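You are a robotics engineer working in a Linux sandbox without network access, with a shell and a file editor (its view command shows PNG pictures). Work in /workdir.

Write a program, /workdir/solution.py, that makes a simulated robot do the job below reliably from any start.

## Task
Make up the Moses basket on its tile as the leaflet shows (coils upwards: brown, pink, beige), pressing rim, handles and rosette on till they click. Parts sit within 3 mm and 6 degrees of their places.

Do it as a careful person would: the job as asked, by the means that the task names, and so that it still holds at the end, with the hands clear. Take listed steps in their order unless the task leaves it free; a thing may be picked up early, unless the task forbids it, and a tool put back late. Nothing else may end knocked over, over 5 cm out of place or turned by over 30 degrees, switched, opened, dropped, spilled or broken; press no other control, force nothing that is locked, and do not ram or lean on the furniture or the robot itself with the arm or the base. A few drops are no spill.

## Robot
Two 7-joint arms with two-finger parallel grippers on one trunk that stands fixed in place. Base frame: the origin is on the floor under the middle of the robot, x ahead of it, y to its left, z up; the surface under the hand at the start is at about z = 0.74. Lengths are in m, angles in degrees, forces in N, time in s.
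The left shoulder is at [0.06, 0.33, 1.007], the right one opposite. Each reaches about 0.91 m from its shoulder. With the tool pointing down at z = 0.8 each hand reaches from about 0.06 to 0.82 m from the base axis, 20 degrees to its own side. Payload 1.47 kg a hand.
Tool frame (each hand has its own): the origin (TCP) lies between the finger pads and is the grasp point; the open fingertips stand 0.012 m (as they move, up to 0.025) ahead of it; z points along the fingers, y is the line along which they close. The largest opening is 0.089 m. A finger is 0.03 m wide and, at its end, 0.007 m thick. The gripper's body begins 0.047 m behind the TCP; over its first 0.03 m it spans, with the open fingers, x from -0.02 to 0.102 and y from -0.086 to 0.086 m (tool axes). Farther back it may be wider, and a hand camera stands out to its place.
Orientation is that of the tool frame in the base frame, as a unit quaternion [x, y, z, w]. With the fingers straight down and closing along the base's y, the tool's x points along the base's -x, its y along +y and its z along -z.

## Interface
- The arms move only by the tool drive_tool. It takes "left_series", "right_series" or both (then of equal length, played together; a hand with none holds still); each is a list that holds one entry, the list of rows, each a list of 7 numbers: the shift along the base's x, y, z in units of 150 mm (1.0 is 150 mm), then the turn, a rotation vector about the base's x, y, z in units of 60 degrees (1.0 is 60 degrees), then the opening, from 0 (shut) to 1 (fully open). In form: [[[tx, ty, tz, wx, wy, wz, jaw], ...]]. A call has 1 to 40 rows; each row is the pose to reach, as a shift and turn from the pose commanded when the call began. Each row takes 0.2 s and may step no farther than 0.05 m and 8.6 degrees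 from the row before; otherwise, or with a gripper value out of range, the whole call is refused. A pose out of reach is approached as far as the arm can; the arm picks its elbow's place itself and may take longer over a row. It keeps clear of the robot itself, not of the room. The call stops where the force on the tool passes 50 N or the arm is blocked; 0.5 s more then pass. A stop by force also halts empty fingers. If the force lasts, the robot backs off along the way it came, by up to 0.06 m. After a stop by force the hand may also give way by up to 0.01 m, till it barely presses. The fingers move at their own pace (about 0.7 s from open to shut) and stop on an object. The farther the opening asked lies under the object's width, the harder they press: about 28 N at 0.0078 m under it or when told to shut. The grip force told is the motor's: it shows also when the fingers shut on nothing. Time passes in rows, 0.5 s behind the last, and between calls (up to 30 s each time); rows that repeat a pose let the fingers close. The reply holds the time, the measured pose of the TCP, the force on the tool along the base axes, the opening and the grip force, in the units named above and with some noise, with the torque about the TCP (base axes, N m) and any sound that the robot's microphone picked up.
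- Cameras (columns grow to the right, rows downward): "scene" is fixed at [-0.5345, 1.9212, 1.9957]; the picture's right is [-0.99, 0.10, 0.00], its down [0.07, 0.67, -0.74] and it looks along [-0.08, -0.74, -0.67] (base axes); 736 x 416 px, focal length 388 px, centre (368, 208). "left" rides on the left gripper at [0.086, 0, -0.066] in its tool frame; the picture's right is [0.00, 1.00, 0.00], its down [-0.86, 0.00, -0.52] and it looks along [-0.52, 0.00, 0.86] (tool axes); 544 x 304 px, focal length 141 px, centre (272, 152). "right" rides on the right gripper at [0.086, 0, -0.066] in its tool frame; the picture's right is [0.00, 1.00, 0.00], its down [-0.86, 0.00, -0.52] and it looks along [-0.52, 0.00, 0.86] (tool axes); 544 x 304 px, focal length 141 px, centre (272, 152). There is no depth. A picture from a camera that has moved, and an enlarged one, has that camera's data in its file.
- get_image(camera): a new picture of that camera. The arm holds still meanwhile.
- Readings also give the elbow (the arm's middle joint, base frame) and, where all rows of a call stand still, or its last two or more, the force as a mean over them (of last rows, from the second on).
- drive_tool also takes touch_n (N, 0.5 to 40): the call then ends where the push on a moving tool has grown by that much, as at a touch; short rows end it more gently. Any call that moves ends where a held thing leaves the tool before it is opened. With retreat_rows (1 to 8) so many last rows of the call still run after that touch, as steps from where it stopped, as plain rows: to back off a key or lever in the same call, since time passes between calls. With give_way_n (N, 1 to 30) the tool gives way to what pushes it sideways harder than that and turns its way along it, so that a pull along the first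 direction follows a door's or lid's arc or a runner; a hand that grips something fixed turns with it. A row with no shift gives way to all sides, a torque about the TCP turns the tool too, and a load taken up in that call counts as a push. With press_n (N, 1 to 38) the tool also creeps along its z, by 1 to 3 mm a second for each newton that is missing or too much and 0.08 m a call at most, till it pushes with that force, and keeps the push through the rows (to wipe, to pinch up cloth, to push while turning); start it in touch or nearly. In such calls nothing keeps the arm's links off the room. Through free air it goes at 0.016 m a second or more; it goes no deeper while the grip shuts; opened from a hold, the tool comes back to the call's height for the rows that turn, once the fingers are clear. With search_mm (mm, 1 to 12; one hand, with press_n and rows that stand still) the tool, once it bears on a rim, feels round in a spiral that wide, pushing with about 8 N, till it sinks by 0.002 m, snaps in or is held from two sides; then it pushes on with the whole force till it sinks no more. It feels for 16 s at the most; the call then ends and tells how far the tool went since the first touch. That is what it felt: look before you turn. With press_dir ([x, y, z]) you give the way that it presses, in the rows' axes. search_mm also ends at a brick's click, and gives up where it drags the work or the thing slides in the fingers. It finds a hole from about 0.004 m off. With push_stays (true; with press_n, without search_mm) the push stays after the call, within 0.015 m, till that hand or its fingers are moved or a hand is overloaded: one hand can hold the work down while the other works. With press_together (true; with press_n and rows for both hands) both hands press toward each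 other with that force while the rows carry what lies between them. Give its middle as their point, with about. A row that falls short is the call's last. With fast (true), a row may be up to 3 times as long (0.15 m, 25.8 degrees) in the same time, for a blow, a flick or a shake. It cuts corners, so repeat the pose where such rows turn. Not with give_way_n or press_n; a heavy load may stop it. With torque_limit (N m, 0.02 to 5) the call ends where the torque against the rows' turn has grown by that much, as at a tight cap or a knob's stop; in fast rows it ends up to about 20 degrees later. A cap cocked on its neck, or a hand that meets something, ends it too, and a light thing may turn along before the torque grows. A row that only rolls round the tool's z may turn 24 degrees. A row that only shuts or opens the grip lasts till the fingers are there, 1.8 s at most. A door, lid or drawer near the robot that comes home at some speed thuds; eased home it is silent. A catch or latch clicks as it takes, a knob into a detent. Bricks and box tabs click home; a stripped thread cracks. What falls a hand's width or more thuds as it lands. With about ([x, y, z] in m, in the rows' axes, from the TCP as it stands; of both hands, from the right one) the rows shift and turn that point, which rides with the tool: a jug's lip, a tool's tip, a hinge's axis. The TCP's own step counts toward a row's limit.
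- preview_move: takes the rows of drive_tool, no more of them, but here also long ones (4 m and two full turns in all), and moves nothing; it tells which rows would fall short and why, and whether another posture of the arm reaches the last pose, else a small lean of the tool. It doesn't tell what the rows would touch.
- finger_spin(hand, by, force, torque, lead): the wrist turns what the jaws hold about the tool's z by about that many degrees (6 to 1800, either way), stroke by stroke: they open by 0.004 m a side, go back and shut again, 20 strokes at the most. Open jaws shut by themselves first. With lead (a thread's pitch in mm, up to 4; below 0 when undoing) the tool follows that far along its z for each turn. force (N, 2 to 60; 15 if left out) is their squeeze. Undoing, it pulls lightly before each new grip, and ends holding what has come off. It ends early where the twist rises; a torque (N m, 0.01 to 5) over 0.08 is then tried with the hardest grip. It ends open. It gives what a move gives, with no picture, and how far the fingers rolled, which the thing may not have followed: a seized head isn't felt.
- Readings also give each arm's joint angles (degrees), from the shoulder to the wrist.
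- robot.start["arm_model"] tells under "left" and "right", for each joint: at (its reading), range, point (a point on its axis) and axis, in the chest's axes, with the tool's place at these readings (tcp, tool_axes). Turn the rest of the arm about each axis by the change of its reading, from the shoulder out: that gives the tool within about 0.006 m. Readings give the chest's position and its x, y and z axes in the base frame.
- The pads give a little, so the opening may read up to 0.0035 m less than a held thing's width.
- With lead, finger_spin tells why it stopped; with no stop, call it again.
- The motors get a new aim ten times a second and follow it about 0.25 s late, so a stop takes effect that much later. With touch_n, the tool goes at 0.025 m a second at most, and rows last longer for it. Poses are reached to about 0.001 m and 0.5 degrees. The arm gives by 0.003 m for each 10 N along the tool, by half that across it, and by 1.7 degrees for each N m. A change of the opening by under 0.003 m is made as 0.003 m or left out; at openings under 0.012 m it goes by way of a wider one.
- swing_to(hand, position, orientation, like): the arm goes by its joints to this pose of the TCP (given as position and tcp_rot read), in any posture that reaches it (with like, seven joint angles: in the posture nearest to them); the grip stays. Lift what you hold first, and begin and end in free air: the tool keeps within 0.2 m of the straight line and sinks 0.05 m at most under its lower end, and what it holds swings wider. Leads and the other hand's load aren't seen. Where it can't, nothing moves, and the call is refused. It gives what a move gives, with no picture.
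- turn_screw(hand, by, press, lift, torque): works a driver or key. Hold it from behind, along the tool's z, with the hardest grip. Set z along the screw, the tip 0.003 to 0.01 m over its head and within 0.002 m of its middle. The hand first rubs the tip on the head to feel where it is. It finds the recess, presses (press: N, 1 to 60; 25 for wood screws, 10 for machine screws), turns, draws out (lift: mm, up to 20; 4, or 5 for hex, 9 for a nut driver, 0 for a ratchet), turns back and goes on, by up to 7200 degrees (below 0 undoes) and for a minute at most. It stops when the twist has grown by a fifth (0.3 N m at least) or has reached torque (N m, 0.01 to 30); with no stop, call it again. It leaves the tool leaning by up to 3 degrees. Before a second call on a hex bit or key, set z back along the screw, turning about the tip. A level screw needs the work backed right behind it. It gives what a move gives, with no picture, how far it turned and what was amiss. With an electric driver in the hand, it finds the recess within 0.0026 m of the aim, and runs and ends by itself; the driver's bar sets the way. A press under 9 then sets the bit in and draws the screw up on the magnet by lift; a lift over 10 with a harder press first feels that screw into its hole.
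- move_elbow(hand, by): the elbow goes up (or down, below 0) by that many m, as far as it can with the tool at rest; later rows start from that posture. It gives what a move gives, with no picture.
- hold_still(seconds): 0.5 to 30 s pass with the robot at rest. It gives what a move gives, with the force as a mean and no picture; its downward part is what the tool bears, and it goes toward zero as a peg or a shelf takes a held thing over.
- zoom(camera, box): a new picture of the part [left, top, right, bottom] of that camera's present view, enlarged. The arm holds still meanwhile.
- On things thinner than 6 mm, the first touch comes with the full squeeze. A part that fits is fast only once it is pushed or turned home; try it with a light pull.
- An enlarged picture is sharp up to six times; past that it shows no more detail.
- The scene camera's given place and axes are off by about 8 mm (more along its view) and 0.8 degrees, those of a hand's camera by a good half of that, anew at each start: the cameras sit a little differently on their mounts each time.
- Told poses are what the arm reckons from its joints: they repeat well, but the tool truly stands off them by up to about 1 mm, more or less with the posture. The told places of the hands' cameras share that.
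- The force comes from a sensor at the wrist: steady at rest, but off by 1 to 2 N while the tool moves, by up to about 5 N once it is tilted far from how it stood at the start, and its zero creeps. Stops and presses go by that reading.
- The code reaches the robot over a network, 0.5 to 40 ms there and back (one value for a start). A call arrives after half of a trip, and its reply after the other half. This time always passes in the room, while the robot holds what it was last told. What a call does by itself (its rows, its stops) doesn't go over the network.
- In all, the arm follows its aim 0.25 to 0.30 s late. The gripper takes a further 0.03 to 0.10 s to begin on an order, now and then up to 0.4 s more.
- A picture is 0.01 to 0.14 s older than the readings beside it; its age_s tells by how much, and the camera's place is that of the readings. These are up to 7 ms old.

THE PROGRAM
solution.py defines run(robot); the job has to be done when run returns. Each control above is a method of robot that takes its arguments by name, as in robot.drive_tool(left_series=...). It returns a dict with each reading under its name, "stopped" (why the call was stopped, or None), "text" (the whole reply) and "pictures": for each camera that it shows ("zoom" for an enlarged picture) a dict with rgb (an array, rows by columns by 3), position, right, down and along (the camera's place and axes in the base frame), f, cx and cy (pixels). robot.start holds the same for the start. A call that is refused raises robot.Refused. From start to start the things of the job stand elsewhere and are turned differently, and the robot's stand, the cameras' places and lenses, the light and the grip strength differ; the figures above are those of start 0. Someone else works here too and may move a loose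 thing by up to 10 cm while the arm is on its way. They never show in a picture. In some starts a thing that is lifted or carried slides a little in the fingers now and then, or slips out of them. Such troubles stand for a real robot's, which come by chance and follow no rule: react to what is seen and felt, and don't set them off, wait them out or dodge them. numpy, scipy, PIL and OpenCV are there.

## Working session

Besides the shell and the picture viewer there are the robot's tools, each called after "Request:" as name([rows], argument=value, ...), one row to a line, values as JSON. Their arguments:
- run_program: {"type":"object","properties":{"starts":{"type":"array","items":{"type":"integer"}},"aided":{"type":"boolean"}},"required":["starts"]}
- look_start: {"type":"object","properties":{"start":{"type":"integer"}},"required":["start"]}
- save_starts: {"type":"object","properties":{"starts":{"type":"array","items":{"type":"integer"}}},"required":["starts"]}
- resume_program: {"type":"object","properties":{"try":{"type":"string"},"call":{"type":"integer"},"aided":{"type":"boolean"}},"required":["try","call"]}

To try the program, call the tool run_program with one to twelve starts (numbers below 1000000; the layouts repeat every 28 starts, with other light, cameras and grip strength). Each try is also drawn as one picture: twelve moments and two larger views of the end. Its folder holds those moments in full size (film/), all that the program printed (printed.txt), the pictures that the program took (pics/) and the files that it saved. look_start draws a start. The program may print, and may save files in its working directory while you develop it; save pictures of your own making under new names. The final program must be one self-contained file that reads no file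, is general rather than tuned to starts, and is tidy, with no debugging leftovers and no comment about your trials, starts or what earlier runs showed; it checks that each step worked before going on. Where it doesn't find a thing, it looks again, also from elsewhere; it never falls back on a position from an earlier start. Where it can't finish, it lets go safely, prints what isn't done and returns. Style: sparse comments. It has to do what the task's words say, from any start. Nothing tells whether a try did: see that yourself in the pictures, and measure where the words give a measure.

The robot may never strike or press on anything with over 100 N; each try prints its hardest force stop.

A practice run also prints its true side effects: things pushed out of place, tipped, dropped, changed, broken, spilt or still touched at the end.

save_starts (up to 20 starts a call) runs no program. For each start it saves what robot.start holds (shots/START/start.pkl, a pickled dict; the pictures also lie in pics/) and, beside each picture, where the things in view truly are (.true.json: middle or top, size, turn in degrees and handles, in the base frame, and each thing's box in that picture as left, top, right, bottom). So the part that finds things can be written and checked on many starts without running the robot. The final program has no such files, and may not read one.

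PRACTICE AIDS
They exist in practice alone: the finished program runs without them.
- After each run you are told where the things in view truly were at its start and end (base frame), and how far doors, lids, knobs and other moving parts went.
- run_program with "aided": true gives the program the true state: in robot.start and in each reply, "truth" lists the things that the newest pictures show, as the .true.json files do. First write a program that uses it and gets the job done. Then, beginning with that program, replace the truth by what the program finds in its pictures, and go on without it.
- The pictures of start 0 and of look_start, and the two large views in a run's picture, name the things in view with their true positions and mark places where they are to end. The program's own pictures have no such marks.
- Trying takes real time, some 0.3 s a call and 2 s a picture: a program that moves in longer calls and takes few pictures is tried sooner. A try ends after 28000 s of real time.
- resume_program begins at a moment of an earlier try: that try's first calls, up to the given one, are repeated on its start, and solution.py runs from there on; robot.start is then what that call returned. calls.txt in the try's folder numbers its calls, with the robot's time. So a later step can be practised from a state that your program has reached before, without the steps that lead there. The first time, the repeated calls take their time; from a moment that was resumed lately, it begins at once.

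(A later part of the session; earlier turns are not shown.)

```bash
cd /workdir && cat src/i_job.py
```

```text
# ---------------------------------------------------------------- getting about and looking

HOLDING = 0.7
SIDES = [(270, 12, 0.2, -6), (180, -15, 0.22, -12), (90, 12, 0.2, -6), (180, 15, 0.2, -4), (20, 5, 0.2, -6)]
TILE_SIDES = [(270, 0, 0.17, 0), (270, -10, 0.15, -20), (180, -25, 0.16, -6),
              (180, 0, 0.17, 0), (90, -15, 0.28, -16), (90, 0, 0.17, 0)]


def lose(part, why):
    part.lost, part.placed = True, False
    return Trouble(f'the {part.name} {why}')


class Looker(Scene):
    def __init__(self, robot):
        super().__init__([Hand(robot, 'right'), Hand(robot, 'left')])
        self.rounds = 0

    def go(self, hand, target):
        for _ in range(2):
            path = self.route(hand, target)
            if path:
                done = hand.drive(path)
            else:
                hand.line(at_height(hand.aim, max(hand.aim[2, 3], 0.95)))
                done = hand.swing(at_height(target, max(target[2, 3], 0.95))) and hand.line(target)
            self.check_hold(hand)
            if done:
                return
        raise Trouble(f'the {hand.side} arm did not get where it should')

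    def park(self, hand):
        if gap(hand.aim, hand.home)[0] > 0.01:
            hand.line(at_height(hand.aim, max(hand.aim[2, 3], 0.97)))
            if not hand.swing(hand.home):
                self.go(hand, hand.home)

    def use(self, hand):
        for other in self.hands:
            if other is not hand:
                self.park(other)

    def check_hold(self, hand):
        if hand.load and hand.squeeze < HOLDING / 2:
            (part, held), hand.load = hand.load, None
            part.pose = hand.pose @ held
            raise lose(part, 'slipped out')

    def overview(self):
        """Pictures of the whole bench, each time from other places."""
        aside = 0.03 * np.array([np.sin(2.4 * self.rounds), np.sin(1.3 * self.rounds)])
        self.rounds += 1
        pictures, rows = [], [0.38, 0.56, 0.73]
        for hand, columns in zip(self.hands[::-1], ((0.31,), (-0.41, -0.06))):
            self.use(hand)
            hand.line(at_height(hand.aim, max(hand.aim[2, 3], 0.97)))
            hand.asked = WIDEST
            hand.line(hand.aim)
            for y in columns:
                for x in rows:
                    point = np.r_[np.add((x, y), aside), 0.75]
                    if hand.swing(camera_view(point, 180, -15, 0.33, -16)):
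                        hand.rest()
                        pictures.append((hand, hand.look(point, 0.31)))
                rows.reverse()
        return pictures

    def around(self, point, span, sides, hand=None):
        """Pictures of a point from several sides, each given as for camera_view."""
        hand = hand or min(self.hands, key=lambda h: np.linalg.norm(point - h.chain.shoulder))
        self.use(hand)
        hand.line(at_height(hand.aim, max(hand.aim[2, 3], 0.87)))
        hand.asked, pictures, things = WIDEST, [], self.things()
        for yaw, pitch, distance, aside in sides:
            views = (camera_view(point, yaw + more, pitch + lean, distance, aside)
                     for lean in (0, 15, -15, -30, -45) for more in (0, 30, -30, 60, -60))
            view = next((T for T in views if self.fits(T, WIDEST, WIDEST, things, 0.015, 0.015) and hand.reaches(T)), None)
            if view is not None:
                self.go(hand, view)
                pictures.append(hand.look(point, span))
        return pictures

    def find_tile(self, pictures, board):
        slab_ = Part('tile', TILE, 'white', (0, 0, 0))
        found = [r for picture in pictures for r in spot(slab_, picture, Bench(board), 1)]
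        return slab_.nearest(max(found, key=lambda r: r[0])[1], board) if found else None

    def begin(self):
        """Finds the bench and the parts, and how the cameras sit on their mounts."""
        for _ in range(3):
            views = self.overview()
            pictures = [picture for _, picture in views]
            board = find_board(pictures, 0.75)
            tile = None if board is None else self.find_tile(pictures, board)
            if tile is not None:
                self.bench = Bench(board, tile)
                if all(self.true_up(hand) for hand in self.hands):
                    break
        else:
            raise Trouble('the tile was not found')
        for hand, picture in views:
            picture.camera = shift(*hand.bias) @ picture.told @ hand.fix
        board = find_board(pictures, self.bench.tile[2, 3] + TILE.low[2])
        board = self.bench.board if board is None else board
        board = fit(BOARD, board, pictures, (5, 5, 0.01, 0.01, 0.01, 1), (8, 5, 3, 2), only=('green',))[0]
        self.bench = Bench(board, self.bench.tile)
        self.survey(pictures)

    def true_up(self, hand):
        """Calibrates a hand's camera on the tile, and feels how high the tile is."""
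        first = hand is self.hands[0]
        pictures = self.around(self.bench.tile[:3, 3], 0.19, TILE_SIDES, hand)
        if len(pictures) < 3:
            return False
        hand.fix, tile, quality = calibrate(pictures, self.bench.tile, (5 if first else 0.5) * MM)
        places = [tile @ shift(x, -0.03) @ down(180) for x in (0, -0.03, -0.055)]
        place = next((T for T in places if hand.reaches(lifted(T, 0.024), lifted(T, 0.08))), None)
        if quality > 0.6 and place is not None:
            hand.fix, tile, quality = calibrate(pictures, at_height(tile, self.feel(hand, place)), 0.1 * MM)
        if first:
            self.bench.tile = tile
        elif quality > 0.6:
            more = np.clip(self.bench.tile[:3, 3] - tile[:3, 3], -3 * MM, 3 * MM)
            hand.bias, hand.aim = hand.bias + more, shift(*more) @ hand.aim
            hand.rest()
        return quality > 0.6

    def feel(self, hand, place):
        """The height of a surface, by a touch with the fingertips."""
        hand.asked = 0.02
        above = lifted(place, fingertip(hand.asked) + 0.006)
        self.go(hand, lifted(above, 0.05))
        hand.line(above)
        if hand.line(lifted(above, -0.012), 0.5 * MM, touch_n=3, settle=0):
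            raise Trouble('the tile was not felt')
        hand.rest()
        z = hand.pose[2, 3] - fingertip(hand.opening)
        hand.line(lifted(above, 0.06))
        return z

    def survey(self, pictures=None, but=None):
        """Finds the parts that are still loose."""
        pictures = pictures or [picture for _, picture in self.overview()]
        known = [part for part in self.parts if part.placed or part is but]
        loose = [part for part in self.parts if part not in known]
        taken = [footprint(part.shape, part.pose) for part in known]
        for part, pose in zip(loose, sort_out(loose, pictures, self.bench, taken)):
            part.pose, part.lost = pose, pose is None

    def refine(self, part, pose, pictures):
        """Fits a loose part's outline, lying flat if that suits; gives the quality and the pose."""
        others, reaches = self.bodies(part), (4, 2.5, 1.5, 1, 0.8)
        best, quality = fit(part.shape, pose, pictures, (3, 3, 1.5, 4, 4, 8), reaches, others)
        flat = self.bench.settle(part, best)
        if flat is not None:
            flat, other = fit(part.shape, flat, pictures, (3, 3, 0.1, 0.2, 0.2, 8), reaches[1:], others)
            if other > quality - 0.12:
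                best, quality = part.nearest(flat, best), max(quality, other)
        if part.shape is RIM:
            best = rim_way(best, pictures)
        return quality, best

    def sight(self, hand, part):
        """Looks for a part about where it was last seen."""
        others, span = [footprint(*body) for body in self.bodies(part)], 2 * part.shape.radius + 0.06

        def spots(picture):
            return [pose for score, pose in spot(part, picture, self.bench, 4)
                    if score > 0.35 and not any(overlap(footprint(part.shape, pose), area) for area in others)]

        def tries():
            picture = hand.look(part.middle(), span)
            yield picture, [part.pose] + spots(picture)[:2]
            for pose in spots(hand.look(part.middle(), 0.3)):
                yield hand.look(part.middle(pose), span), [pose]

        for picture, poses in tries():
            quality, pose = max((self.refine(part, T, [picture]) for T in poses), key=lambda r: r[0])
            if quality > 0.6:
                part.pose = part.nearest(pose, part.pose)
                return picture
        raise lose(part, 'is not where it was')

    def hunt(self, part, near):
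        """Looks from several sides for a part that may have fallen anyhow near a point."""
        near = np.r_[near[:2], min(near[2], self.bench.tile[2, 3] + 0.015)]
        pictures, others = self.around(near, 0.26, SIDES), self.bodies(part)
        if len(pictures) < 2:
            return False
        poses = [self.seat(part)] * int(np.linalg.norm(near - self.bench.tile[:3, 3]) < 0.12)
        poses += guesses(part, pictures, self.bench, others, near)
        found = [fit(part.shape, T, pictures, (4, 4, 4, 10, 10, 10), (4, 2.5, 1.5, 1), others) for T in poses]
        found = [(T, quality) for T, quality in found if quality > 0.55 and self.bench.sunk(part, T) < 3 * MM]
        if not found:
            return False
        pose = max(found, key=lambda r: r[1])[0]
        part.pose, part.lost = rim_way(pose, pictures) if part.shape is RIM else pose, False
        part.placed = self.seated(part, part.pose)
        if part.placed:
            part.pose = part.nearest(part.pose, self.seat(part))
        return True

    def seated(self, part, pose):
        distance, angle = gap(part.nearest(pose, self.seat(part)), self.seat(part))
        return distance < 3 * MM and angle < 6

    def find(self, part):
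        """Looks for a lost part where it was, then all over the bench, then at the basket."""
        if part.pose is not None and self.hunt(part, part.middle()):
            return
        self.survey()
        if not (part.pose is not None and self.hunt(part, part.middle())
                or self.hunt(part, self.bench.tile[:3, 3])):
            raise lose(part, 'was not found')

    def carry_along(self, motion):
        self.bench.tile = motion @ self.bench.tile
        for part in self.parts:
            if part.placed:
                part.pose = motion @ part.pose

    def follow(self, hand):
        """Measures anew, with this hand's camera, what the next part goes on; tells whether it is there."""
        built = self.built()
        shape, pose = built[4 if len(built) > 4 else 0] if built else (TILE, self.bench.tile)
        others = [body for body in built if body[0] is not shape]
        others += [(hand.load[0].shape, hand.pose @ hand.load[1])] if hand.load else []
        picture = hand.look(apply(pose, shape.middle), 0.14 if built else 0.22)
        seen, quality = fit(shape, pose, [picture], (2, 2, 0.01, 0.01, 0.01, 2), others=others,
                            only=None if built else ('marble',))
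        if quality > 0.55:
            self.carry_along(seen @ inv(pose))
        return quality > 0.55

    def find_basket(self):
        """Finds the tile anew, with the basket on it."""
        pictures = [picture for _, picture in self.overview()]
        tile = self.find_tile(pictures, self.bench.board)
        if tile is None:
            raise Trouble('the tile was not found')
        self.carry_along(at_height(tile, self.bench.tile[2, 3]) @ inv(self.bench.tile))
        close = self.around(self.bench.tile[:3, 3], 0.2, SIDES[:3])
        tile = fit(TILE, self.bench.tile, close, (5, 5, 0.01, 0.01, 0.01, 5), (8, 4, 2, 1, 0.8), self.built(), ('marble',))[0]
        self.carry_along(tile @ inv(self.bench.tile))
        for part in self.parts[:4] if not self.parts[4].placed else ():
            if part.placed and fit(part.shape, self.seat(part), close, (2, 2, 0.5, 1, 1, 3), others=self.bodies(part))[1] < 0.4:
                lose(part, 'has come off')
        self.survey(pictures)


# ---------------------------------------------------------------- the job

SEARCH = [[(0, 0, 0), (1, 0, 0), (-1, 0, 0), (0, 0.9, 0), (0, -0.9, 0)],
          [(0, 0, 0), (0.8, 0.7, 0), (-0.8, -0.7, 0), (0.8, -0.7, 0), (-0.8, 0.7, 0), (1.8, 0, 0), (-1.8, 0, 0)],
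          [(0, 0, 1.5), (0, 0, -1.5), (1, 0, 1.5), (-1, 0, -1.5), (1, 0, -1.5), (-1, 0, 1.5)],
          [(1.7, 0.9, 0), (-1.7, -0.9, 0), (1.7, -0.9, 0), (-1.7, 0.9, 0), (0, 1.7, 0), (0, -1.7, 0),
           (2.7, 0, 0), (-2.7, 0, 0)]]


class Job(Looker):
    def __init__(self, robot):
        super().__init__(robot)
        self.shaken, self.retaken = False, []

    # ---- taking a part

    def approach(self, part):
        """Brings a hand over a part; gives the hand, the grip, whether it leads to the seat, and a picture."""
        for again in range(4):
            way = self.plan(part)
            if way is None:
                self.failed = []
                raise lose(part, 'lies where it cannot be gripped')
            hand, part.pose, grip, ready = way
            planned = part.pose @ grip.tool
            self.use(hand)
            hand.asked = WIDEST
            self.go(hand, self.view_above(hand, planned))
            picture = self.sight(hand, part)
            tool = part.pose @ grip.tool
            distance, angle = gap(tool, planned)
            if (distance < 0.0015 and angle < 2) or (
                    (ready or again) and distance < 0.03 and angle < 25
                    and self.can_grip(hand, tool, grip, self.things(part), 1.5 * MM, -0.5 * MM)):
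                return hand, grip, ready, picture
        raise lose(part, 'keeps moving')

    def take(self, part):
        """Grips and lifts a part; gives the hand and whether the part can be fitted in that grip."""
        hand, grip, ready, picture = self.approach(part)
        view, tool, hand.asked = hand.aim, part.pose @ grip.tool, grip.wide
        back = fingertip(grip.width) - apply(inv(grip.tool), part.shape.points)[:, 2].min() + 0.012
        back = min(back, 0.05)
        hand.line(tool @ shift(z=-back), 0.03)
        pictures = [picture, hand.look(part.middle(), 2 * part.shape.radius + 0.02)]
        quality, pose = self.refine(part, part.pose, pictures[1:])
        if quality < 0.45 or gap(pose, part.pose)[0] > 0.006 or gap(pose, part.pose)[1] > 20:
            hand.line(view)
            raise lose(part, 'has moved')
        part.pose = part.nearest(self.refine(part, pose, pictures)[1], part.pose)
        tool = part.pose @ grip.tool
        hand.line(tool @ shift(z=0.006 - back), settle=0)
        try:
            self.reach_down(hand, part, grip)
            self.close(hand, part, grip)
        except Trouble:
            self.failed.append(tool)
            hand.line(hand.aim @ shift(z=-back), 0.01)
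            self.survey(but=part)
            raise
        self.gauge(hand, (2, 0.5, 0.2, 1.5, 2, 3))
        hand.first_hold = hand.load[1]
        hand.line(lifted(hand.aim, 0.03), 0.01)
        self.check_hold(hand)
        return hand, ready

    def reach_down(self, hand, part, grip):
        """Brings the open fingers round a part. Near the bench they feel for it, which gives the part's height."""
        tool = part.pose @ grip.tool
        room, left = self.clearance(tool, grip.wide), self.clearance(tool, grip.width)
        if left > 0.005:
            hand.line(tool, 0.003, touch_n=5)
            error = hand.pose[2, 3] - tool[2, 3]
        else:
            hand.line(lifted(tool, 0.003 - room), 0.003, touch_n=4, settle=0)
            hand.line(lifted(tool, -0.003 - room), 0.6 * MM, touch_n=2)
            error = hand.pose[2, 3] - tool[2, 3] + room
        self.note('reach', round(error / MM, 1), 'left', round(left / MM, 1))
        if error > 0.0025 or np.linalg.norm((hand.pose - tool)[:2, 3]) > 0.004:
            raise Trouble(f'the fingers met something by the {part.name}')
        if left <= 0.005:
            error = max(error, -0.0015)
            part.pose = lifted(part.pose, error)
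            hand.line(lifted(tool, error - min(left, 1.2 * MM if part.shape is HANDLE else 0)), 0.002)

    def close(self, hand, part, grip):
        """Shuts the fingers lightly, since the lining and the rim give."""
        firm = 0.004 if part.shape in (HOOD, ROSETTE) else 0.002
        for under in (-0.0015, firm, firm + 0.0035):
            hand.jaws(grip.width - under)
            if hand.squeeze > HOLDING and under > 0:
                break
        if hand.squeeze < HOLDING or hand.opening > grip.width + 0.005 or hand.opening < MM:
            hand.jaws(grip.wide)
            raise Trouble(f'the fingers did not shut on the {part.name}')
        held = inv(hand.pose) @ part.pose
        held[1, 3] = inv(grip.tool)[1, 3]
        hand.load, hand.grip, hand.first_hold = (part, held), grip, held

    def gauge(self, hand, slack=(0.7, 0.5, 1.0, 0.7, 4, 1.5)):
        """Measures how the held part sits in the fingers, where it may have slid."""
        self.check_hold(hand)
        part, held = hand.load
        shape, others = part.shape, self.bodies()
        if shape in (LINING, RIM) and hand.grip.width > 0.04:
            shape = shape.squashed(min(1.0, hand.opening / hand.grip.width))
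        picture = hand.look(part.middle(hand.pose @ held), 2 * shape.radius + 0.025)
        tool, pads = picture.tool, picture.tool @ shift(z=fingertip(hand.opening) - 0.004)
        pose, quality = fit(shape, tool @ held, [picture], slack, others=others, axes=pads)
        slid, better = fit(shape, pose, [picture], (3, 0.5, 4, 1.5, 10, 4), (7, 4, 2.5, 1.5, 1, 0.8), others, axes=pads)
        if better > max(quality + 0.1, 0.65):
            pose, quality = slid, better
        if shape in (HOOD, HANDLE):
            beads, good = fit(shape, pose, [picture], (slack[0], 0.5, 0.01, 0.01, 0.01, 1), (1, 0.8), others, ('wood',), pads)
            pose = beads if good > 0.6 else pose
        if quality > 0.3:
            hand.load = part, inv(tool) @ pose

    def let_go(self, hand, spare=0.008):
        part, held = hand.load
        part.pose, hand.load, self.failed = hand.pose @ held, None, []
        hand.jaws(hand.opening + spare)

    def lay_down(self, hand):
        """Lays the held part where it can be taken better."""
        self.use(hand)
        self.gauge(hand)
        (part, held), things = hand.load, self.things()
        pose = self.better_place(hand, part, held, hand.grip, things)
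        if pose is None:
            pose = self.better_place(hand, part, held, hand.grip, things, anywhere=True)
        if pose is None:
            return self.put_back(hand)
        tool = pose @ inv(held)
        self.go(hand, lifted(tool, 0.014))
        hand.line(lifted(tool, -0.001), 0.001, touch_n=2)
        self.check_hold(hand)
        self.let_go(hand)
        part.pose = pose
        hand.line(hand.aim @ shift(z=-0.015), 0.005, settle=0)
        hand.line(lifted(hand.aim, 0.045), 0.02)

    def put_back(self, hand):
        """Sets the held part down on a free spot, however it is held."""
        part, held = hand.load
        spots = self.free_spots(part, hand.pose[:2, 3], self.things())
        places = (shift(*xy - part.middle(hand.aim @ held)[:2]) @ hand.aim for xy in spots)
        self.go(hand, next((T for T in places if hand.reaches(T)), hand.aim))
        hand.line(at_height(hand.aim, self.bench.table), 0.002, touch_n=2)
        self.let_go(hand)
        hand.line(hand.aim @ shift(z=-0.05), 0.01)
        part.lost = True

    def meeting(self, giver, taker):
        """Where one hand can hold out a handle, and the handle's pose there."""
        part, held = giver.load
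        grip, things = fitting_grips(part)[0], self.things()
        for rise, x, y, yaw in itertools.product((0.06, 0.09, 0.13), (0.40, 0.44, 0.36), (0, 0.08, -0.08),
                                                 (0, 20, -20)):
            give = shift(x, y, self.bench.table + rise) @ down(yaw - 90 * giver.outward, 35)
            for pose in part.alike(give @ held):
                take = pose @ grip.tool
                if (giver.reaches(give) and taker.reaches(take, take @ shift(z=-0.08))
                        and self.fits(give, 0.028, 0.04, things, 0.01, 0.01)
                        and self.fits(take, 0.0, 0.02, things, 0.01, 0.01)):
                    return give, pose
        raise Trouble('there is no room to pass a handle over')

    def hand_over(self, giver):
        """Passes a handle, taken flat by its beads, to the other hand, which takes it by its arch."""
        taker = next(hand for hand in self.hands if hand is not giver)
        part = giver.load[0]
        grip = fitting_grips(part)[0]
        give, pose = self.meeting(giver, taker)
        self.go(giver, give)
        taker.asked = 0.06
        self.go(taker, lifted(pose @ grip.tool @ shift(z=-0.08), 0.1))
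        taker.line(pose @ grip.tool @ shift(z=-0.04))
        try:
            giver.rest()
            self.gauge(giver)
            pose = part.nearest(giver.pose @ giver.load[1], pose)
            picture = taker.look(part.middle(pose), 0.05)
            seen, quality = fit(HANDLE, pose, [picture], (1, 1, 1, 1, 1, 1), only=('brown',))
            part.pose = seen if quality > 0.7 else pose
            taker.asked, tool = grip.wide, part.pose @ grip.tool
            taker.line(tool @ shift(z=-0.022))
            taker.line(tool, 0.002, touch_n=3)
            self.close(taker, part, grip)
        except Trouble:
            taker.line(taker.aim @ shift(z=-0.04))
            self.park(taker)
            raise
        self.let_go(giver, 0.012)
        giver.line(giver.aim @ shift(z=-0.05), 0.02)
        self.park(giver)
        return taker

    # ---- fitting a part

    def fitting_pose(self, hand):
        """The tool's pose with the held part on its seat."""
        part, held = hand.load
        seat = self.seat(part)
        return min((T @ inv(held) for T in part.alike(seat)), key=lambda T: gap(T, seat @ down(180))[1])

    def fit_on(self, hand):
        part = hand.load[0]
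        over = part.entry + (0.016 if part.bedding else 0.007)
        self.go(hand, lifted(self.fitting_pose(hand), over + 0.007))
        hand.snapped, slack = False, (0.7, 0.5, 1.0, 0.7, 4, 1.5)
        for misses in SEARCH:
            hand.line(lifted(self.fitting_pose(hand), over), 0.005)
            self.gauge(hand, slack)
            self.shaken = not self.follow(hand)
            if self.shaken:
                raise Trouble('the basket has moved')
            self.check_slide(hand)
            shorts = []
            for x, y, yaw in misses:
                seat = self.seat(part)
                shorts.append(self.lower(hand, seat @ level(x * MM, y * MM, 0, yaw) @ inv(seat) @ self.fitting_pose(hand)))
                if shorts[-1] is None:
                    return self.release(hand)
            hand.load = part, shift(z=max(shorts[-3:]) - part.entry) @ hand.load[1]
            slack = (2, 0.5, 0.05, 0.7, 4, 1.5)
        raise Trouble(f'the {part.name} does not go on')

    def check_slide(self, hand):
        """A part that has slid in the fingers is taken anew, unless a touch can tell how far."""
        part, held = hand.load
        distance, angle = gap(held @ hand.grip.tool, np.eye(4))
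        slid = part.bedding and gap(held, hand.first_hold)[0] > 1.5 * MM
        if (slid or angle > 15 or distance > 0.009) and self.retaken.count(part) < 2:
            self.retaken.append(part)
            raise Trouble(f'the {part.name} has slid in the fingers')

    def lower(self, hand, target):
        """Lowers the held part onto its seat. If it does not go on, lifts it off and gives how short it stopped."""
        part = hand.load[0]
        start, end = lifted(target, part.entry + 0.002), lifted(target, -0.002)
        if part.bedding:
            end = at_height(target, self.bench.tile[2, 3] + (PIN_TOP + 1.5) * MM + fingertip(hand.opening))
            start = at_height(start, max(start[2, 3], end[2, 3] + MM))
        arrived = hand.line(hand.creep(start) @ end, MM, touch_n=2.0)
        self.check_hold(hand)
        if arrived and not part.bedding:
            self.gauge(hand, (0.5, 0.5, 4, 0.7, 4, 1.5))
        short = (hand.pose @ hand.load[1])[2, 3] - self.seat(part)[2, 3]
        self.note('short', round(short / MM, 1), 'of', round(part.entry / MM, 1), 'off',
                  (inv(self.seat(part)) @ hand.pose @ hand.load[1])[:2, 3] / MM)
        if short < part.entry - 0.0025 or (arrived and part.bedding):
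            return None
        hand.line(at_height(hand.aim, max(start[2, 3], hand.pose[2, 3] + 0.001) + 0.002), 0.002)
        return short

    def release(self, hand):
        part = hand.load[0]
        if part.shape is HANDLE:
            hand.press()
        self.let_go(hand)
        part.pose, part.clicked = self.seat(part), hand.snapped
        hand.line(lifted(hand.aim, 0.045), 0.008)
        self.inspect(hand, part)

    def press_home(self, part):
        """Presses on a part till it clicks: on the rim's four middle pins, on the rosette, or holding a handle."""
        grip = {RIM: Grip(0, 13.2, 45), ROSETTE: Grip(0, 11.5, 0), HANDLE: fitting_grips(part)[0]}[part.shape]
        hand = min(self.fitters(part), key=lambda h: gap(h.aim, part.pose)[0])
        if gap(hand.aim, part.pose)[0] > 0.1:
            self.use(hand)
            self.go(hand, lifted(self.seat(part) @ grip.tool, 0.05))
            self.inspect(hand, part)
        tool = min((T @ grip.tool for T in part.alike(part.pose)), key=lambda T: gap(T, self.seat(part) @ grip.tool)[1])
        hand.asked, hand.snapped = grip.wide if part.shape is HANDLE else grip.width, False
        hand.line(lifted(tool, 0.025))
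        if part.shape is HANDLE:
            hand.line(hand.creep(lifted(tool, 0.02), 0.004) @ tool, 0.002, touch_n=3)
            hand.jaws(0.0)
            hand.press()
            hand.jaws(grip.wide)
        elif not hand.line(hand.creep(lifted(tool, 0.005), 0.004) @ lifted(tool, -0.003), 0.0007, touch_n=3):
            hand.press()
        part.clicked = hand.snapped
        hand.line(lifted(hand.aim, 0.04), 0.008)
        self.inspect(hand, part)

    def inspect(self, hand, part):
        """Checks that a part lies on its seat."""
        hand.jaws(WIDEST)
        part.placed = False
        self.shaken = not self.follow(hand) and not part.clicked
        seat = self.seat(part)
        picture = hand.look(part.middle(seat), 2 * part.shape.radius + 0.025)
        pose, quality = fit(part.shape, seat, [picture], (2, 2, 0.02, 0.05, 0.05, 3),
                            others=self.built() + [(TILE, self.bench.tile)])
        self.note('seated', part.name, (inv(seat) @ pose)[:3, 3] / MM, np.degrees(rotvec(inv(seat) @ pose)), quality)
        enough = 0.35 if part.bedding else 0.5 if part.shape in (HOOD, HANDLE, ROSETTE) else 0.6
        if quality > enough and self.seated(part, pose):
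            part.pose, part.placed = pose, True
        elif part.clicked:
            part.pose, part.placed = seat, True
        else:
            part.pose = seat
            raise lose(part, 'is not on its seat')

    def note(self, *words):
        pass

    def empty_hands(self):
        for hand in self.hands:
            if hand.load:
                self.lay_down(hand)

    def step(self):
        """Does the next thing that the leaflet's first unfinished part needs."""
        self.empty_hands()
        if self.shaken:
            self.find_basket()
            self.shaken = False
        part = self.unfinished()[0]
        if part.lost:
            self.find(part)
        if not part.placed:
            hand, ready = self.take(part)
            if ready:
                self.fit_on(self.hand_over(hand) if hand.grip is PASSING_GRIP else hand)
        elif part.click:
            self.press_home(part)

    def unfinished(self):
        return [part for part in self.parts if not part.placed or part.click and not part.clicked]

    def work(self):
        tries, why = {part: 0 for part in self.parts}, 'it would not go'
        while self.unfinished():
            part = self.unfinished()[0]
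            tries[part] += 1
            if tries[part] > 10:
                raise Trouble(why)
            try:
                self.step()
            except Trouble as trouble:
                why = trouble
                self.note('TROUBLE', trouble)


def run(robot):
    job = Job(robot)
    try:
        job.begin()
        job.work()
    except Trouble as trouble:
        print('Not done:', ', '.join(part.name for part in job.unfinished()), '-', trouble)
    for step in [job.empty_hands] + [lambda hand=hand: job.park(hand) for hand in job.hands]:
        try:
            step()
        except Trouble as trouble:
            print('While clearing away,', trouble)
```

```bash
cd /workdir && cat src/a_head.py src/b2_gripper.py src/b_kin.py src/c_shapes.py src/d_vision.py
```

```text
"""Makes up the Moses basket on its tile, finding every part with the hand cameras."""
import copy
import itertools

import cv2
import numpy as np
from scipy import ndimage
from scipy.spatial import cKDTree
from scipy.spatial.transform import Rotation

MM = 0.001
UP = np.array([0.0, 0.0, 1.0])
inv = np.linalg.inv


class Trouble(Exception):
    """A step did not work out."""


# ---------------------------------------------------------------- poses (4x4)

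def shift(x=0.0, y=0.0, z=0.0):
    T = np.eye(4)
    T[:3, 3] = x, y, z
    return T


def turn(axis, degrees):
    T = np.eye(4)
    T[:3, :3] = Rotation.from_euler(axis, degrees, degrees=True).as_matrix()
    return T


def twist(v):
    T = shift(*v[:3])
    T[:3, :3] = Rotation.from_rotvec(v[3:6]).as_matrix()
    return T


def apply(T, points):
    return np.asarray(points) @ T[:3, :3].T + T[:3, 3]


def rotvec(R):
    return Rotation.from_matrix(R[:3, :3]).as_rotvec()


def gap(A, B):
    """Distance in m and angle in degrees between two poses."""
    return np.linalg.norm(A[:3, 3] - B[:3, 3]), np.degrees(np.linalg.norm(rotvec(inv(A) @ B)))


def yaw_of(T):
    return np.degrees(np.arctan2(T[1, 0], T[0, 0]))


def tilt_of(T):
    return np.degrees(np.arccos(np.clip(T[2, 2], -1, 1)))


def wrap(degrees, period=360.0):
    return (degrees + period / 2) % period - period / 2


def lifted(T, dz):
    return shift(z=dz) @ T


def at_height(T, z):
    return lifted(T, z - T[2, 3])


def level(x, y, z, yaw=0.0):
    return shift(x, y, z) @ turn('z', yaw)


def down(yaw=0.0, pitch=0.0):
    """Tool pointing down, its camera looking towards yaw; pitch leans the fingers that way."""
    return turn('z', yaw) @ turn('y', 180 - pitch)


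MOUNT = shift(0.0863, 0.0, -0.0661) @ turn('y', -31.15) @ turn('z', 90)
WIDEST = 0.089


def fingertip(opening):
    """How far the fingertips stand ahead of the TCP; the linkage swings them forward as it shuts."""
    return np.sqrt(0.055 ** 2 - (opening / 2 - 0.0089) ** 2) - 0.03004


def gripper_boxes(shut, wide, margin=0.0, camera=False):
    """Boxes in the tool frame that hold the gripper at all openings from shut to wide."""
    tip = max(fingertip(shut), fingertip(wide))
    back = min(fingertip(shut), fingertip(wide))
    boxes = []
    for x, y, z0, z1 in ((0.015, 0.007, back - 0.040, tip), (0.010, 0.0125, back - 0.040, tip - 0.005),
                         (0.016, 0.024, back - 0.058, tip - 0.037)):
        boxes += [((-x, shut / 2, z0), (x, wide / 2 + y, z1)), ((-x, -wide / 2 - y, z0), (x, -shut / 2, z1))]
    span = 0.05 + 0.4 * wide
    boxes += [((-0.016, -span, -0.08), (0.016, span, tip - 0.056))]
    if camera:
        boxes += [((-0.02, -0.055, -0.077), (0.104, 0.055, -0.047)), ((-0.045, -0.055, -0.25), (0.104, 0.055, -0.07))]
    return [(np.array(low) - margin, np.array(high) + margin) for low, high in boxes]


def box_corners(low, high):
    return np.array(np.meshgrid(*zip(low, high))).reshape(3, -1).T


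# ---------------------------------------------------------------- kinematics

class Chain:
    """An arm's joints, to tell beforehand which poses it reaches and in which posture."""

    def __init__(self, model, chest):
        self.at = np.radians(model['at'])
        self.low, self.high = np.radians(model['range']).T
        self.points = np.array(model['point']) + chest
        self.axes = np.array(model['axis'])
        self.axes /= np.linalg.norm(self.axes, axis=1)[:, None]
        self.cross = [np.cross(np.eye(3), a) for a in self.axes]
        self.tool = shift(*(np.array(model['tcp']) + chest))
        self.tool[:3, :3] = Rotation.from_matrix(np.array(model['tool_axes']).T).as_matrix()
        self.shoulder = self.points[0]
        self.sense = np.sign(self.axes[0, 2])
        self.roll_sense = np.sign(self.axes[6] @ self.tool[:3, 2])

    def forward(self, q):
        T = np.eye(4)
        points, axes = np.empty((7, 3)), np.empty((7, 3))
        for i, d in enumerate(q - self.at):
            points[i] = T[:3, :3] @ self.points[i] + T[:3, 3]
            axes[i] = T[:3, :3] @ self.axes[i]
            K, step = self.cross[i], np.eye(4)
            step[:3, :3] += np.sin(d) * K + (1 - np.cos(d)) * K @ K
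            step[:3, 3] = self.points[i] - step[:3, :3] @ self.points[i]
            T = T @ step
        return T @ self.tool, points, axes

    def solve(self, target, margin=10.0):
        """The elbow-up posture for a pose, or None if it has no room to spare there."""
        out = target[:3, 3] - 0.25 * target[:3, 2] - self.shoulder
        if np.linalg.norm(out) > 0.76:
            return None
        q = np.radians([0.0, 10.0, 0.0, 100.0, 0.0, 70.0, 0.0])
        q[0] = self.sense * np.arctan2(out[1], out[0])
        rest = inv(self.forward(q)[0]) @ target
        q[6] = self.roll_sense * np.arctan2(rest[1, 0] - rest[0, 1], rest[0, 0] + rest[1, 1])
        free = [0, 1, 3, 4, 5, 6]
        for _ in range(40):
            T, points, axes = self.forward(q)
            error = np.r_[target[:3, 3] - T[:3, 3], 0.3 * rotvec(target @ inv(T))]
            if np.linalg.norm(error) < 0.5 * MM:
                break
            J = np.vstack([np.cross(axes, T[:3, 3] - points).T, 0.3 * axes.T])[:, free]
            step = np.linalg.solve(J.T @ J + 1e-4 * np.eye(6), J.T @ error)
            q[free] += step * min(1.0, 0.4 / np.abs(step).max())
        else:
            return None
        q = (q + np.pi) % (2 * np.pi) - np.pi
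        room = np.degrees(np.minimum(q - self.low, self.high - q)).min()
        if room < margin or np.linalg.norm(points[4] - self.shoulder) > self.stretch:
            return None
        return q

    @property
    def stretch(self):
        upper, fore = self.points[3] - self.points[0], self.points[4] - self.points[3]
        return np.linalg.norm(upper) + np.linalg.norm(fore) - 0.008


# ---------------------------------------------------------------- shapes (given in mm)

class Shape:
    """A mesh of coloured sheets, each a grid of points that is closed along its first axis."""

    def __init__(self, *sheets):
        points, quads, edges, colours = [], [], [], []
        for grid, colour in sheets:
            n, m = grid.shape[:2]
            index = len(points) + np.arange(n * m).reshape(n, m)
            after, before = np.roll(index, -1, 0), np.roll(index, 1, 0)
            closed = np.allclose(grid[:, 0], grid[:, -1])
            up = np.r_[1:m, 1 if closed else m - 2]
            under = np.r_[m - 2 if closed else 1, 0:m - 1]
            quads.append(np.stack([index[:, :-1], after[:, :-1], after[:, 1:], index[:, 1:]], -1))
            round_ = np.stack([index, after, index[:, up], after[:, up],
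                               index[:, under], after[:, under]], -1)
            along = np.stack([a[:, s] for a in (index, after, before)
                              for s in (np.s_[:-1], np.s_[1:])], -1)
            edges += [round_[:, :m - closed], along]
            points += list(grid.reshape(-1, 3) * MM)
            colours += list(np.broadcast_to(colour, (n, m)).ravel())
        self.points, self.colours = np.array(points), np.array(colours)
        self.quads = np.vstack([q.reshape(-1, 4) for q in quads])
        self.edges = np.vstack([e.reshape(-1, 6) for e in edges])
        self.low, self.high = self.points.min(0), self.points.max(0)
        self.middle = (self.low + self.high) / 2
        self.radius = np.linalg.norm(self.points - self.middle, axis=1).max()
        self.cloud = self.sprinkle(max(0.8 * MM, self.radius / 65))

    def squashed(self, share):
        shape = copy.copy(self)
        shape.points = self.points * (1, share, 1)
        return shape

    def sprinkle(self, spacing):
        """Points all over the surface."""
        cloud = []
        for a, b, c, d in self.points[self.quads]:
            n, m = (int(np.linalg.norm(side, axis=1).max() / spacing) + 1
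                    for side in ([b - a, c - d], [d - a, c - b]))
            s, t = np.mgrid[0:n + 1, 0:m + 1].reshape(2, -1, 1) / np.reshape([n, m], (2, 1, 1))
            cloud.append((a + s * (b - a)) * (1 - t) + (d + s * (c - d)) * t)
        cloud = np.vstack(cloud)
        return cloud[np.unique(np.round(cloud / spacing), axis=0, return_index=True)[1]]


def joined(bodies):
    """Several shapes, each with its pose, as one shape in the pose of the last."""
    whole, frame, shapes = copy.copy(bodies[-1][0]), bodies[-1][1], [shape for shape, _ in bodies]
    starts = np.cumsum([0] + [len(shape.points) for shape in shapes])
    whole.points = np.vstack([apply(inv(frame) @ pose, shape.points) for shape, pose in bodies])
    whole.quads = np.vstack([shape.quads + start for shape, start in zip(shapes, starts)])
    whole.edges = np.vstack([shape.edges + start for shape, start in zip(shapes, starts)])
    whole.colours = np.concatenate([shape.colours for shape in shapes])
    return whole, frame


def oval(profile, colour, power=2.0, at=(0, 0), count=48):
    """Superellipses with the half axes and heights of a profile."""
    t = np.linspace(0, 2 * np.pi, count, endpoint=False)
    c, s = np.cos(t), np.sin(t)
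    r = (np.abs(c) ** power + np.abs(s) ** power) ** (-1 / power)
    return np.stack([np.stack([at[0] + a * r * c, at[1] + b * r * s, z + 0 * t], -1)
                     for a, b, z in profile], 1), colour


def turned(profile, colour, at=(0, 0), z=0.0):
    return oval([(r, r, z + h) for r, h in profile], colour, at=at, count=16)


def ring(a, b, a_in, b_in, height, power, edge, colour):
    return oval([(a_in, b_in, 0), (a - edge, b - edge, 0), (a, b, edge), (a, b, height - edge),
                 (a - edge, b - edge, height), (a_in, b_in, height), (a_in, b_in, 0)], colour, power)


def cushion(a, b, height, power, edge, colour):
    return oval([(0, 0, 0), (a - edge, b - edge, 0), (a, b, edge), (a, b, height - edge),
                 (a - 0.3 * edge, b - 0.3 * edge, height - 0.3 * edge), (a - edge, b - edge, height),
                 (a / 2, b / 2, height), (0, 0, height)], colour, power)


def pin(at, z, r=1.5, height=6.0, tip=0.8, taper=1.5, colour='wood'):
    return turned([(r, 0), (r, height - taper), (tip, height), (0, height)], colour, at, z)


def bead(at, r=4.1, height=9.0, foot=3.2, neck=2.7, low=1.5, high=1.7):
    return turned([(0, 0), (foot, 0), (r, low), (r, height - high), (neck, height), (0, height)],
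                  'wood', at)


def arch(half, foot, spring, top, r):
    t = np.linspace(0, np.pi, 11)
    path = np.vstack([[half, foot], np.c_[half * np.cos(t), spring + (top - spring) * np.sin(t)],
                      [-half, foot]])
    out = np.vstack([[1, 0], np.c_[np.cos(t), np.sin(t)], [-1, 0]])
    rows = []
    for a in np.linspace(0, 2 * np.pi, 8, endpoint=False):
        xz = path + r * np.cos(a) * out
        rows.append(np.c_[xz[:, 0], np.full(len(xz), r * np.sin(a)), xz[:, 1]])
    return np.array(rows), 'brown'


def canopy(half, pivot, rise, depth, front, back, power):
    rib = np.radians(np.linspace(back, 90, 9))
    t = np.linspace(0, np.pi, 17)
    c, s = np.cos(t), np.sin(t)
    r = (np.abs(c) ** power + np.abs(s) ** power) ** (-1 / power)
    rows = []
    for angles, less, lead in ((rib, 0.0, front), (rib[::-1], 2.0, front)):
        rows += [np.c_[lead * np.sin(a) - (depth - less) * r * s * np.cos(a), (half - less) * r * c,
                       pivot + (rise - less) * r * s * np.sin(a)] for a in angles]
    return np.array(rows), 'gingham'


def slab(a, b, height, colour):
    """A block that hangs from z = 0; only its upper edges have its colour."""
    corners = np.array([(-a, -b, 0), (a, -b, 0), (a, b, 0), (-a, b, 0)], float)
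    rows = [corners * 0 - height * UP, corners - height * UP, corners, corners * 0]
    return np.stack(rows, 1), ['shade', 'shade', colour, colour]


# ---------------------------------------------------------------- pictures and outlines

class Picture:
    """A hand camera's picture with the camera's corrected place."""

    def __init__(self, data, fix, bias, opening, cast):
        self.rgb = np.asarray(data['rgb']).astype(np.float32)
        self.f, self.centre = data['f'], np.array([data['cx'], data['cy']]) - 0.5
        self.told = shift(*(data['position'] + bias))
        axes = np.array([data['right'], data['down'], data['along']]).T
        self.told[:3, :3] = Rotation.from_matrix(axes).as_matrix()
        self.tool = self.told @ inv(MOUNT)
        self.camera = self.told @ fix
        self.opening = opening
        self.size = np.array(self.rgb.shape[1::-1])
        self.cast = colour_cast(self.rgb, cast)

    def pixels(self, local):
        return self.centre + self.f * local[..., :2] / np.maximum(local[..., 2:], 0.01)

    def project(self, points):
        return self.pixels(apply(inv(self.camera), points))

    def inside(self, uv, margin=0.0):
        return ((uv >= margin) & (uv <= self.size - 1 - margin)).all(-1)

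    def ground(self, z):
        """The corners of the box on a level plane that the picture covers."""
        uv = box_corners((0, 0, 1), (*self.size, 1))[:, :2]
        rays = np.c_[(uv - self.centre) / self.f, np.ones(len(uv))] @ self.camera[:3, :3].T
        ways = rays[:, :2] / np.maximum(-rays[:, 2:], 0.1) * (self.camera[2, 3] - z)
        xy = self.camera[:2, 3] + np.clip(ways, -0.4, 0.4)
        return xy.min(0), xy.max(0)

    def sample(self, uv, image=None):
        return cv2.remap(self.rgb if image is None else image, uv.astype(np.float32), None,
                         cv2.INTER_LINEAR, borderMode=cv2.BORDER_REPLICATE)

    def finger_mask(self):
        mask = np.zeros(self.rgb.shape[:2], np.uint8)
        if self.opening is not None:
            for low, high in gripper_boxes(self.opening, self.opening, 1.2 * MM):
                uv = self.project(apply(self.tool, box_corners(low, high)))
                cv2.fillConvexPoly(mask, cv2.convexHull(np.round(uv).astype(np.int32)), 1)
        return mask


def tone(rgb, weight=0.35):
    """Log brightness (weighted) and the two log colour ratios."""
    r, g, b = np.moveaxis(np.log(rgb + 8.0), -1, 0)
    return np.stack([weight * (r + g + b) / 3, r - g, b - g], -1)


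def colour_cast(rgb, otherwise):
    """How the light and the camera tint a picture, judged by the green board."""
    shades = tone(cv2.blur(rgb, (5, 5))[::4, ::4], 0.0).reshape(-1, 3)
    green = shades[(shades[:, 1] < -0.09) & (shades[:, 2] < -0.06)]
    return np.median(green, 0) - (0, -0.19, -0.17) if len(green) > 0.08 * len(shades) else otherwise


def paint(size, polygons, depths, values):
    image = np.full(size[::-1], -1, np.int32)
    polygons = np.round(np.clip(polygons, -4000, 4000) * 8).astype(np.int32)
    for i in np.argsort(-depths):
        cv2.fillConvexPoly(image, polygons[i], int(values[i]), shift=3)
    return image


def outline(shape, pose, picture, others=(), spacing=1.0 * MM):
    """Points on a shape's visible outline: edge indices, shares along them and outward normals."""
    to_camera = inv(picture.camera)
    local = apply(to_camera @ pose, shape.points)
    uv = picture.pixels(local)
    e = shape.edges
    along = uv[e[:, 1]] - uv[e[:, 0]]
    length = np.linalg.norm(along, axis=1)
    normal = np.c_[along[:, 1], -along[:, 0]] / np.maximum(length, 1e-9)[:, None]
    middle = (uv[e[:, 0]] + uv[e[:, 1]]) / 2
    one, two = (np.sum(((uv[e[:, k]] + uv[e[:, k + 1]]) / 2 - middle) * normal, 1) for k in (2, 4))
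    folds = np.flatnonzero((one * two > 0) & (length > 1e-3))
    scale = picture.f / local[:, 2].mean()
    ends = np.cumsum(length[folds])
    steps = np.arange(0.5, ends[-1] / (spacing * scale)) * spacing * scale
    k = np.searchsorted(ends, steps)
    edge, share = folds[k], ((ends[k] - steps) / length[folds[k]])[:, None]
    normal = -normal[edge] * np.sign(one[edge])[:, None]
    point = local[e[edge, 0]] * (1 - share) + local[e[edge, 1]] * share
    where = picture.pixels(point)

    faces = np.vstack([local[shape.quads]] + [apply(to_camera @ T, s.points)[s.quads] for s, T in others])
    ids = paint(picture.size, picture.pixels(faces), faces[:, :, 2].mean(1), np.arange(len(faces)))
    outside = np.clip(np.round(where + 2.0 * normal).astype(int), 0, picture.size - 1)
    face = ids[outside[:, 1], outside[:, 0]]
    plane = np.cross(faces[face, 2] - faces[face, 0], faces[face, 3] - faces[face, 1])
    ray = np.c_[(outside - picture.centre) / picture.f, np.ones(len(face))]
    depth = np.sum(plane * faces[face].mean(1), 1) / (np.sum(plane * ray, 1) + 1e-15)
    depth = np.clip(depth, faces[face, :, 2].min(1), faces[face, :, 2].max(1))
    own = face < len(shape.quads)
    alike = own & (shape.colours[shape.quads[face * own, 0]] == shape.colours[e[edge, 0]])
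    keep = (face < 0) | ((depth > point[:, 2] + 0.5 * MM) & ~alike)
    keep &= picture.inside(where, 4) & (picture.finger_mask()[outside[:, 1], outside[:, 0]] == 0)
    return edge[keep], share[keep], normal[keep]


def find_edges(picture, where, normal, colours, reach, scale):
    """Searches along the normals for where each colour ends; gives offsets in px and strengths."""
    width = int(np.clip(round(0.8 * MM * scale), 2, 5))
    n = int(np.ceil(reach * scale)) + width + 1
    s = np.arange(-n, n + 1, dtype=float)
    tangent = normal[:, ::-1] * [1, -1]
    lines = where[:, None] + s[None, :, None] * normal[:, None]
    rgb = np.mean([picture.sample(lines + t * 0.3 * MM * scale * tangent[:, None])
                   for t in (-2, -1, 0, 1, 2)], 0)
    total = np.cumsum(np.pad(rgb, ((0, 0), (1, 0), (0, 0))), 1)
    means = (total[:, width:] - total[:, :-width]) / width
    inner, outer = means[:, :-width - 1], means[:, width + 1:]
    s = s[width:-width]
    score = np.zeros(inner.shape[:2])
    for colour in set(colours):
        mine = colours == colour
        weight = 0.6 if colour in ('wood', 'white') else 0.3
        own = np.median(tone(inner[mine, 0 if colour in ('marble', 'green') else len(s) // 2 - 1], weight), 0)
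        apart = [np.linalg.norm(tone(side[mine], weight) - own, axis=-1) for side in (outer, inner)]
        score[mine] = np.minimum(apart[0], 0.6) - np.minimum(apart[1], 0.6)
    best = np.argmax(score * np.exp(-0.5 * (s / (reach * scale)) ** 2), 1)
    rows = np.arange(len(best))
    contrast = inner[rows, best] - outer[rows, best]
    slope = -np.gradient(np.einsum('nsc,nc->ns', rgb, contrast), axis=1)[:, width:-width]
    slope = np.maximum(slope, 0) ** 2 + 1e-6
    offset = s[best]
    for _ in range(3):
        w = slope * np.exp(-0.5 * ((s - offset[:, None]) / (0.6 * width)) ** 2)
        offset = (w * s).sum(1) / w.sum(1)
    return offset, score[rows, best]


def match(shape, pose, picture, reach, others=(), only=None):
    """Outline points of a shape and where the picture shows them."""
    edge, share, normal = outline(shape, pose, picture, others, min(1.0 * MM, shape.radius / 30))
    colours = shape.colours[shape.edges[edge, 0]]
    if only is not None:
        edge, share, normal, colours = (a[np.isin(colours, only)] for a in (edge, share, normal, colours))
    if len(edge) < 8:
        return None
    ends = shape.edges[edge, :2]
    points = shape.points[ends[:, 0]] * (1 - share) + shape.points[ends[:, 1]] * share
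    where = picture.project(apply(pose, points))
    scale = picture.f / apply(inv(picture.camera) @ pose, shape.middle)[2]
    offset, strength = find_edges(picture, where, normal, colours, reach, scale)
    return dict(picture=picture, points=points, normal=normal, scale=scale, ends=ends, share=share,
                seen=where + offset[:, None] * normal, weight=np.clip((strength - 0.03) / 0.15, 0, 1))


def misfit(m, pixels):
    """Distances in mm between matched outline points and their edges."""
    return np.sum((pixels - m['seen']) * m['normal'], 1) / m['scale'] / MM


def adjust(v, place, matches, reach, noise):
    """Robust steps on the unknowns v, each expected within about 1 of 0; place(v) is the shape's pose.

    Blur may swell or shrink the whole outline a little. Gives v and the share of the outline that lies on an edge.
    """
    if not matches:
        return v, 0.0

    def errors(v):
        T = place(v[1:])
        return 0.1 * v[0] + np.concatenate([misfit(m, m['picture'].project(apply(T, m['points']))) for m in matches])

    v, weight = np.r_[0.0, v], np.concatenate([m['weight'] for m in matches])
    for _ in range(4):
        r = errors(v)
        J = np.stack([(errors(v + d) - r) / 1e-3 for d in 1e-3 * np.eye(len(v))], 1)
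        w = weight / (1 + (r / (0.35 * reach)) ** 2) ** 2 / (noise * reach) ** 2
        v = v - np.linalg.solve(J.T @ (J * w[:, None]) + np.eye(len(v)), J.T @ (w * r) + v)
    return v[1:], float(np.mean((np.abs(errors(v)) < max(0.5, 0.6 * reach)) & (weight > 0.2)))


def fit(shape, pose, pictures, slack, reaches=(3, 2, 1.2, 0.8, 0.8), others=(), only=None, axes=None):
    """Refines a pose on outlines. slack: its expected error along (mm) and about (degrees) some axes."""
    slack = np.r_[np.array(slack[:3]) * MM, np.radians(slack[3:])]
    axes = shift(*apply(pose, shape.middle)) if axes is None else axes

    def place(v):
        return axes @ twist(v * slack) @ inv(axes) @ pose

    v, quality = np.zeros(6), 0.0
    for reach in reaches:
        matches = [match(shape, place(v), p, reach * MM, others, only) for p in pictures]
        v, quality = adjust(v, place, [m for m in matches if m], reach, 0.6)
    return place(v), quality
```

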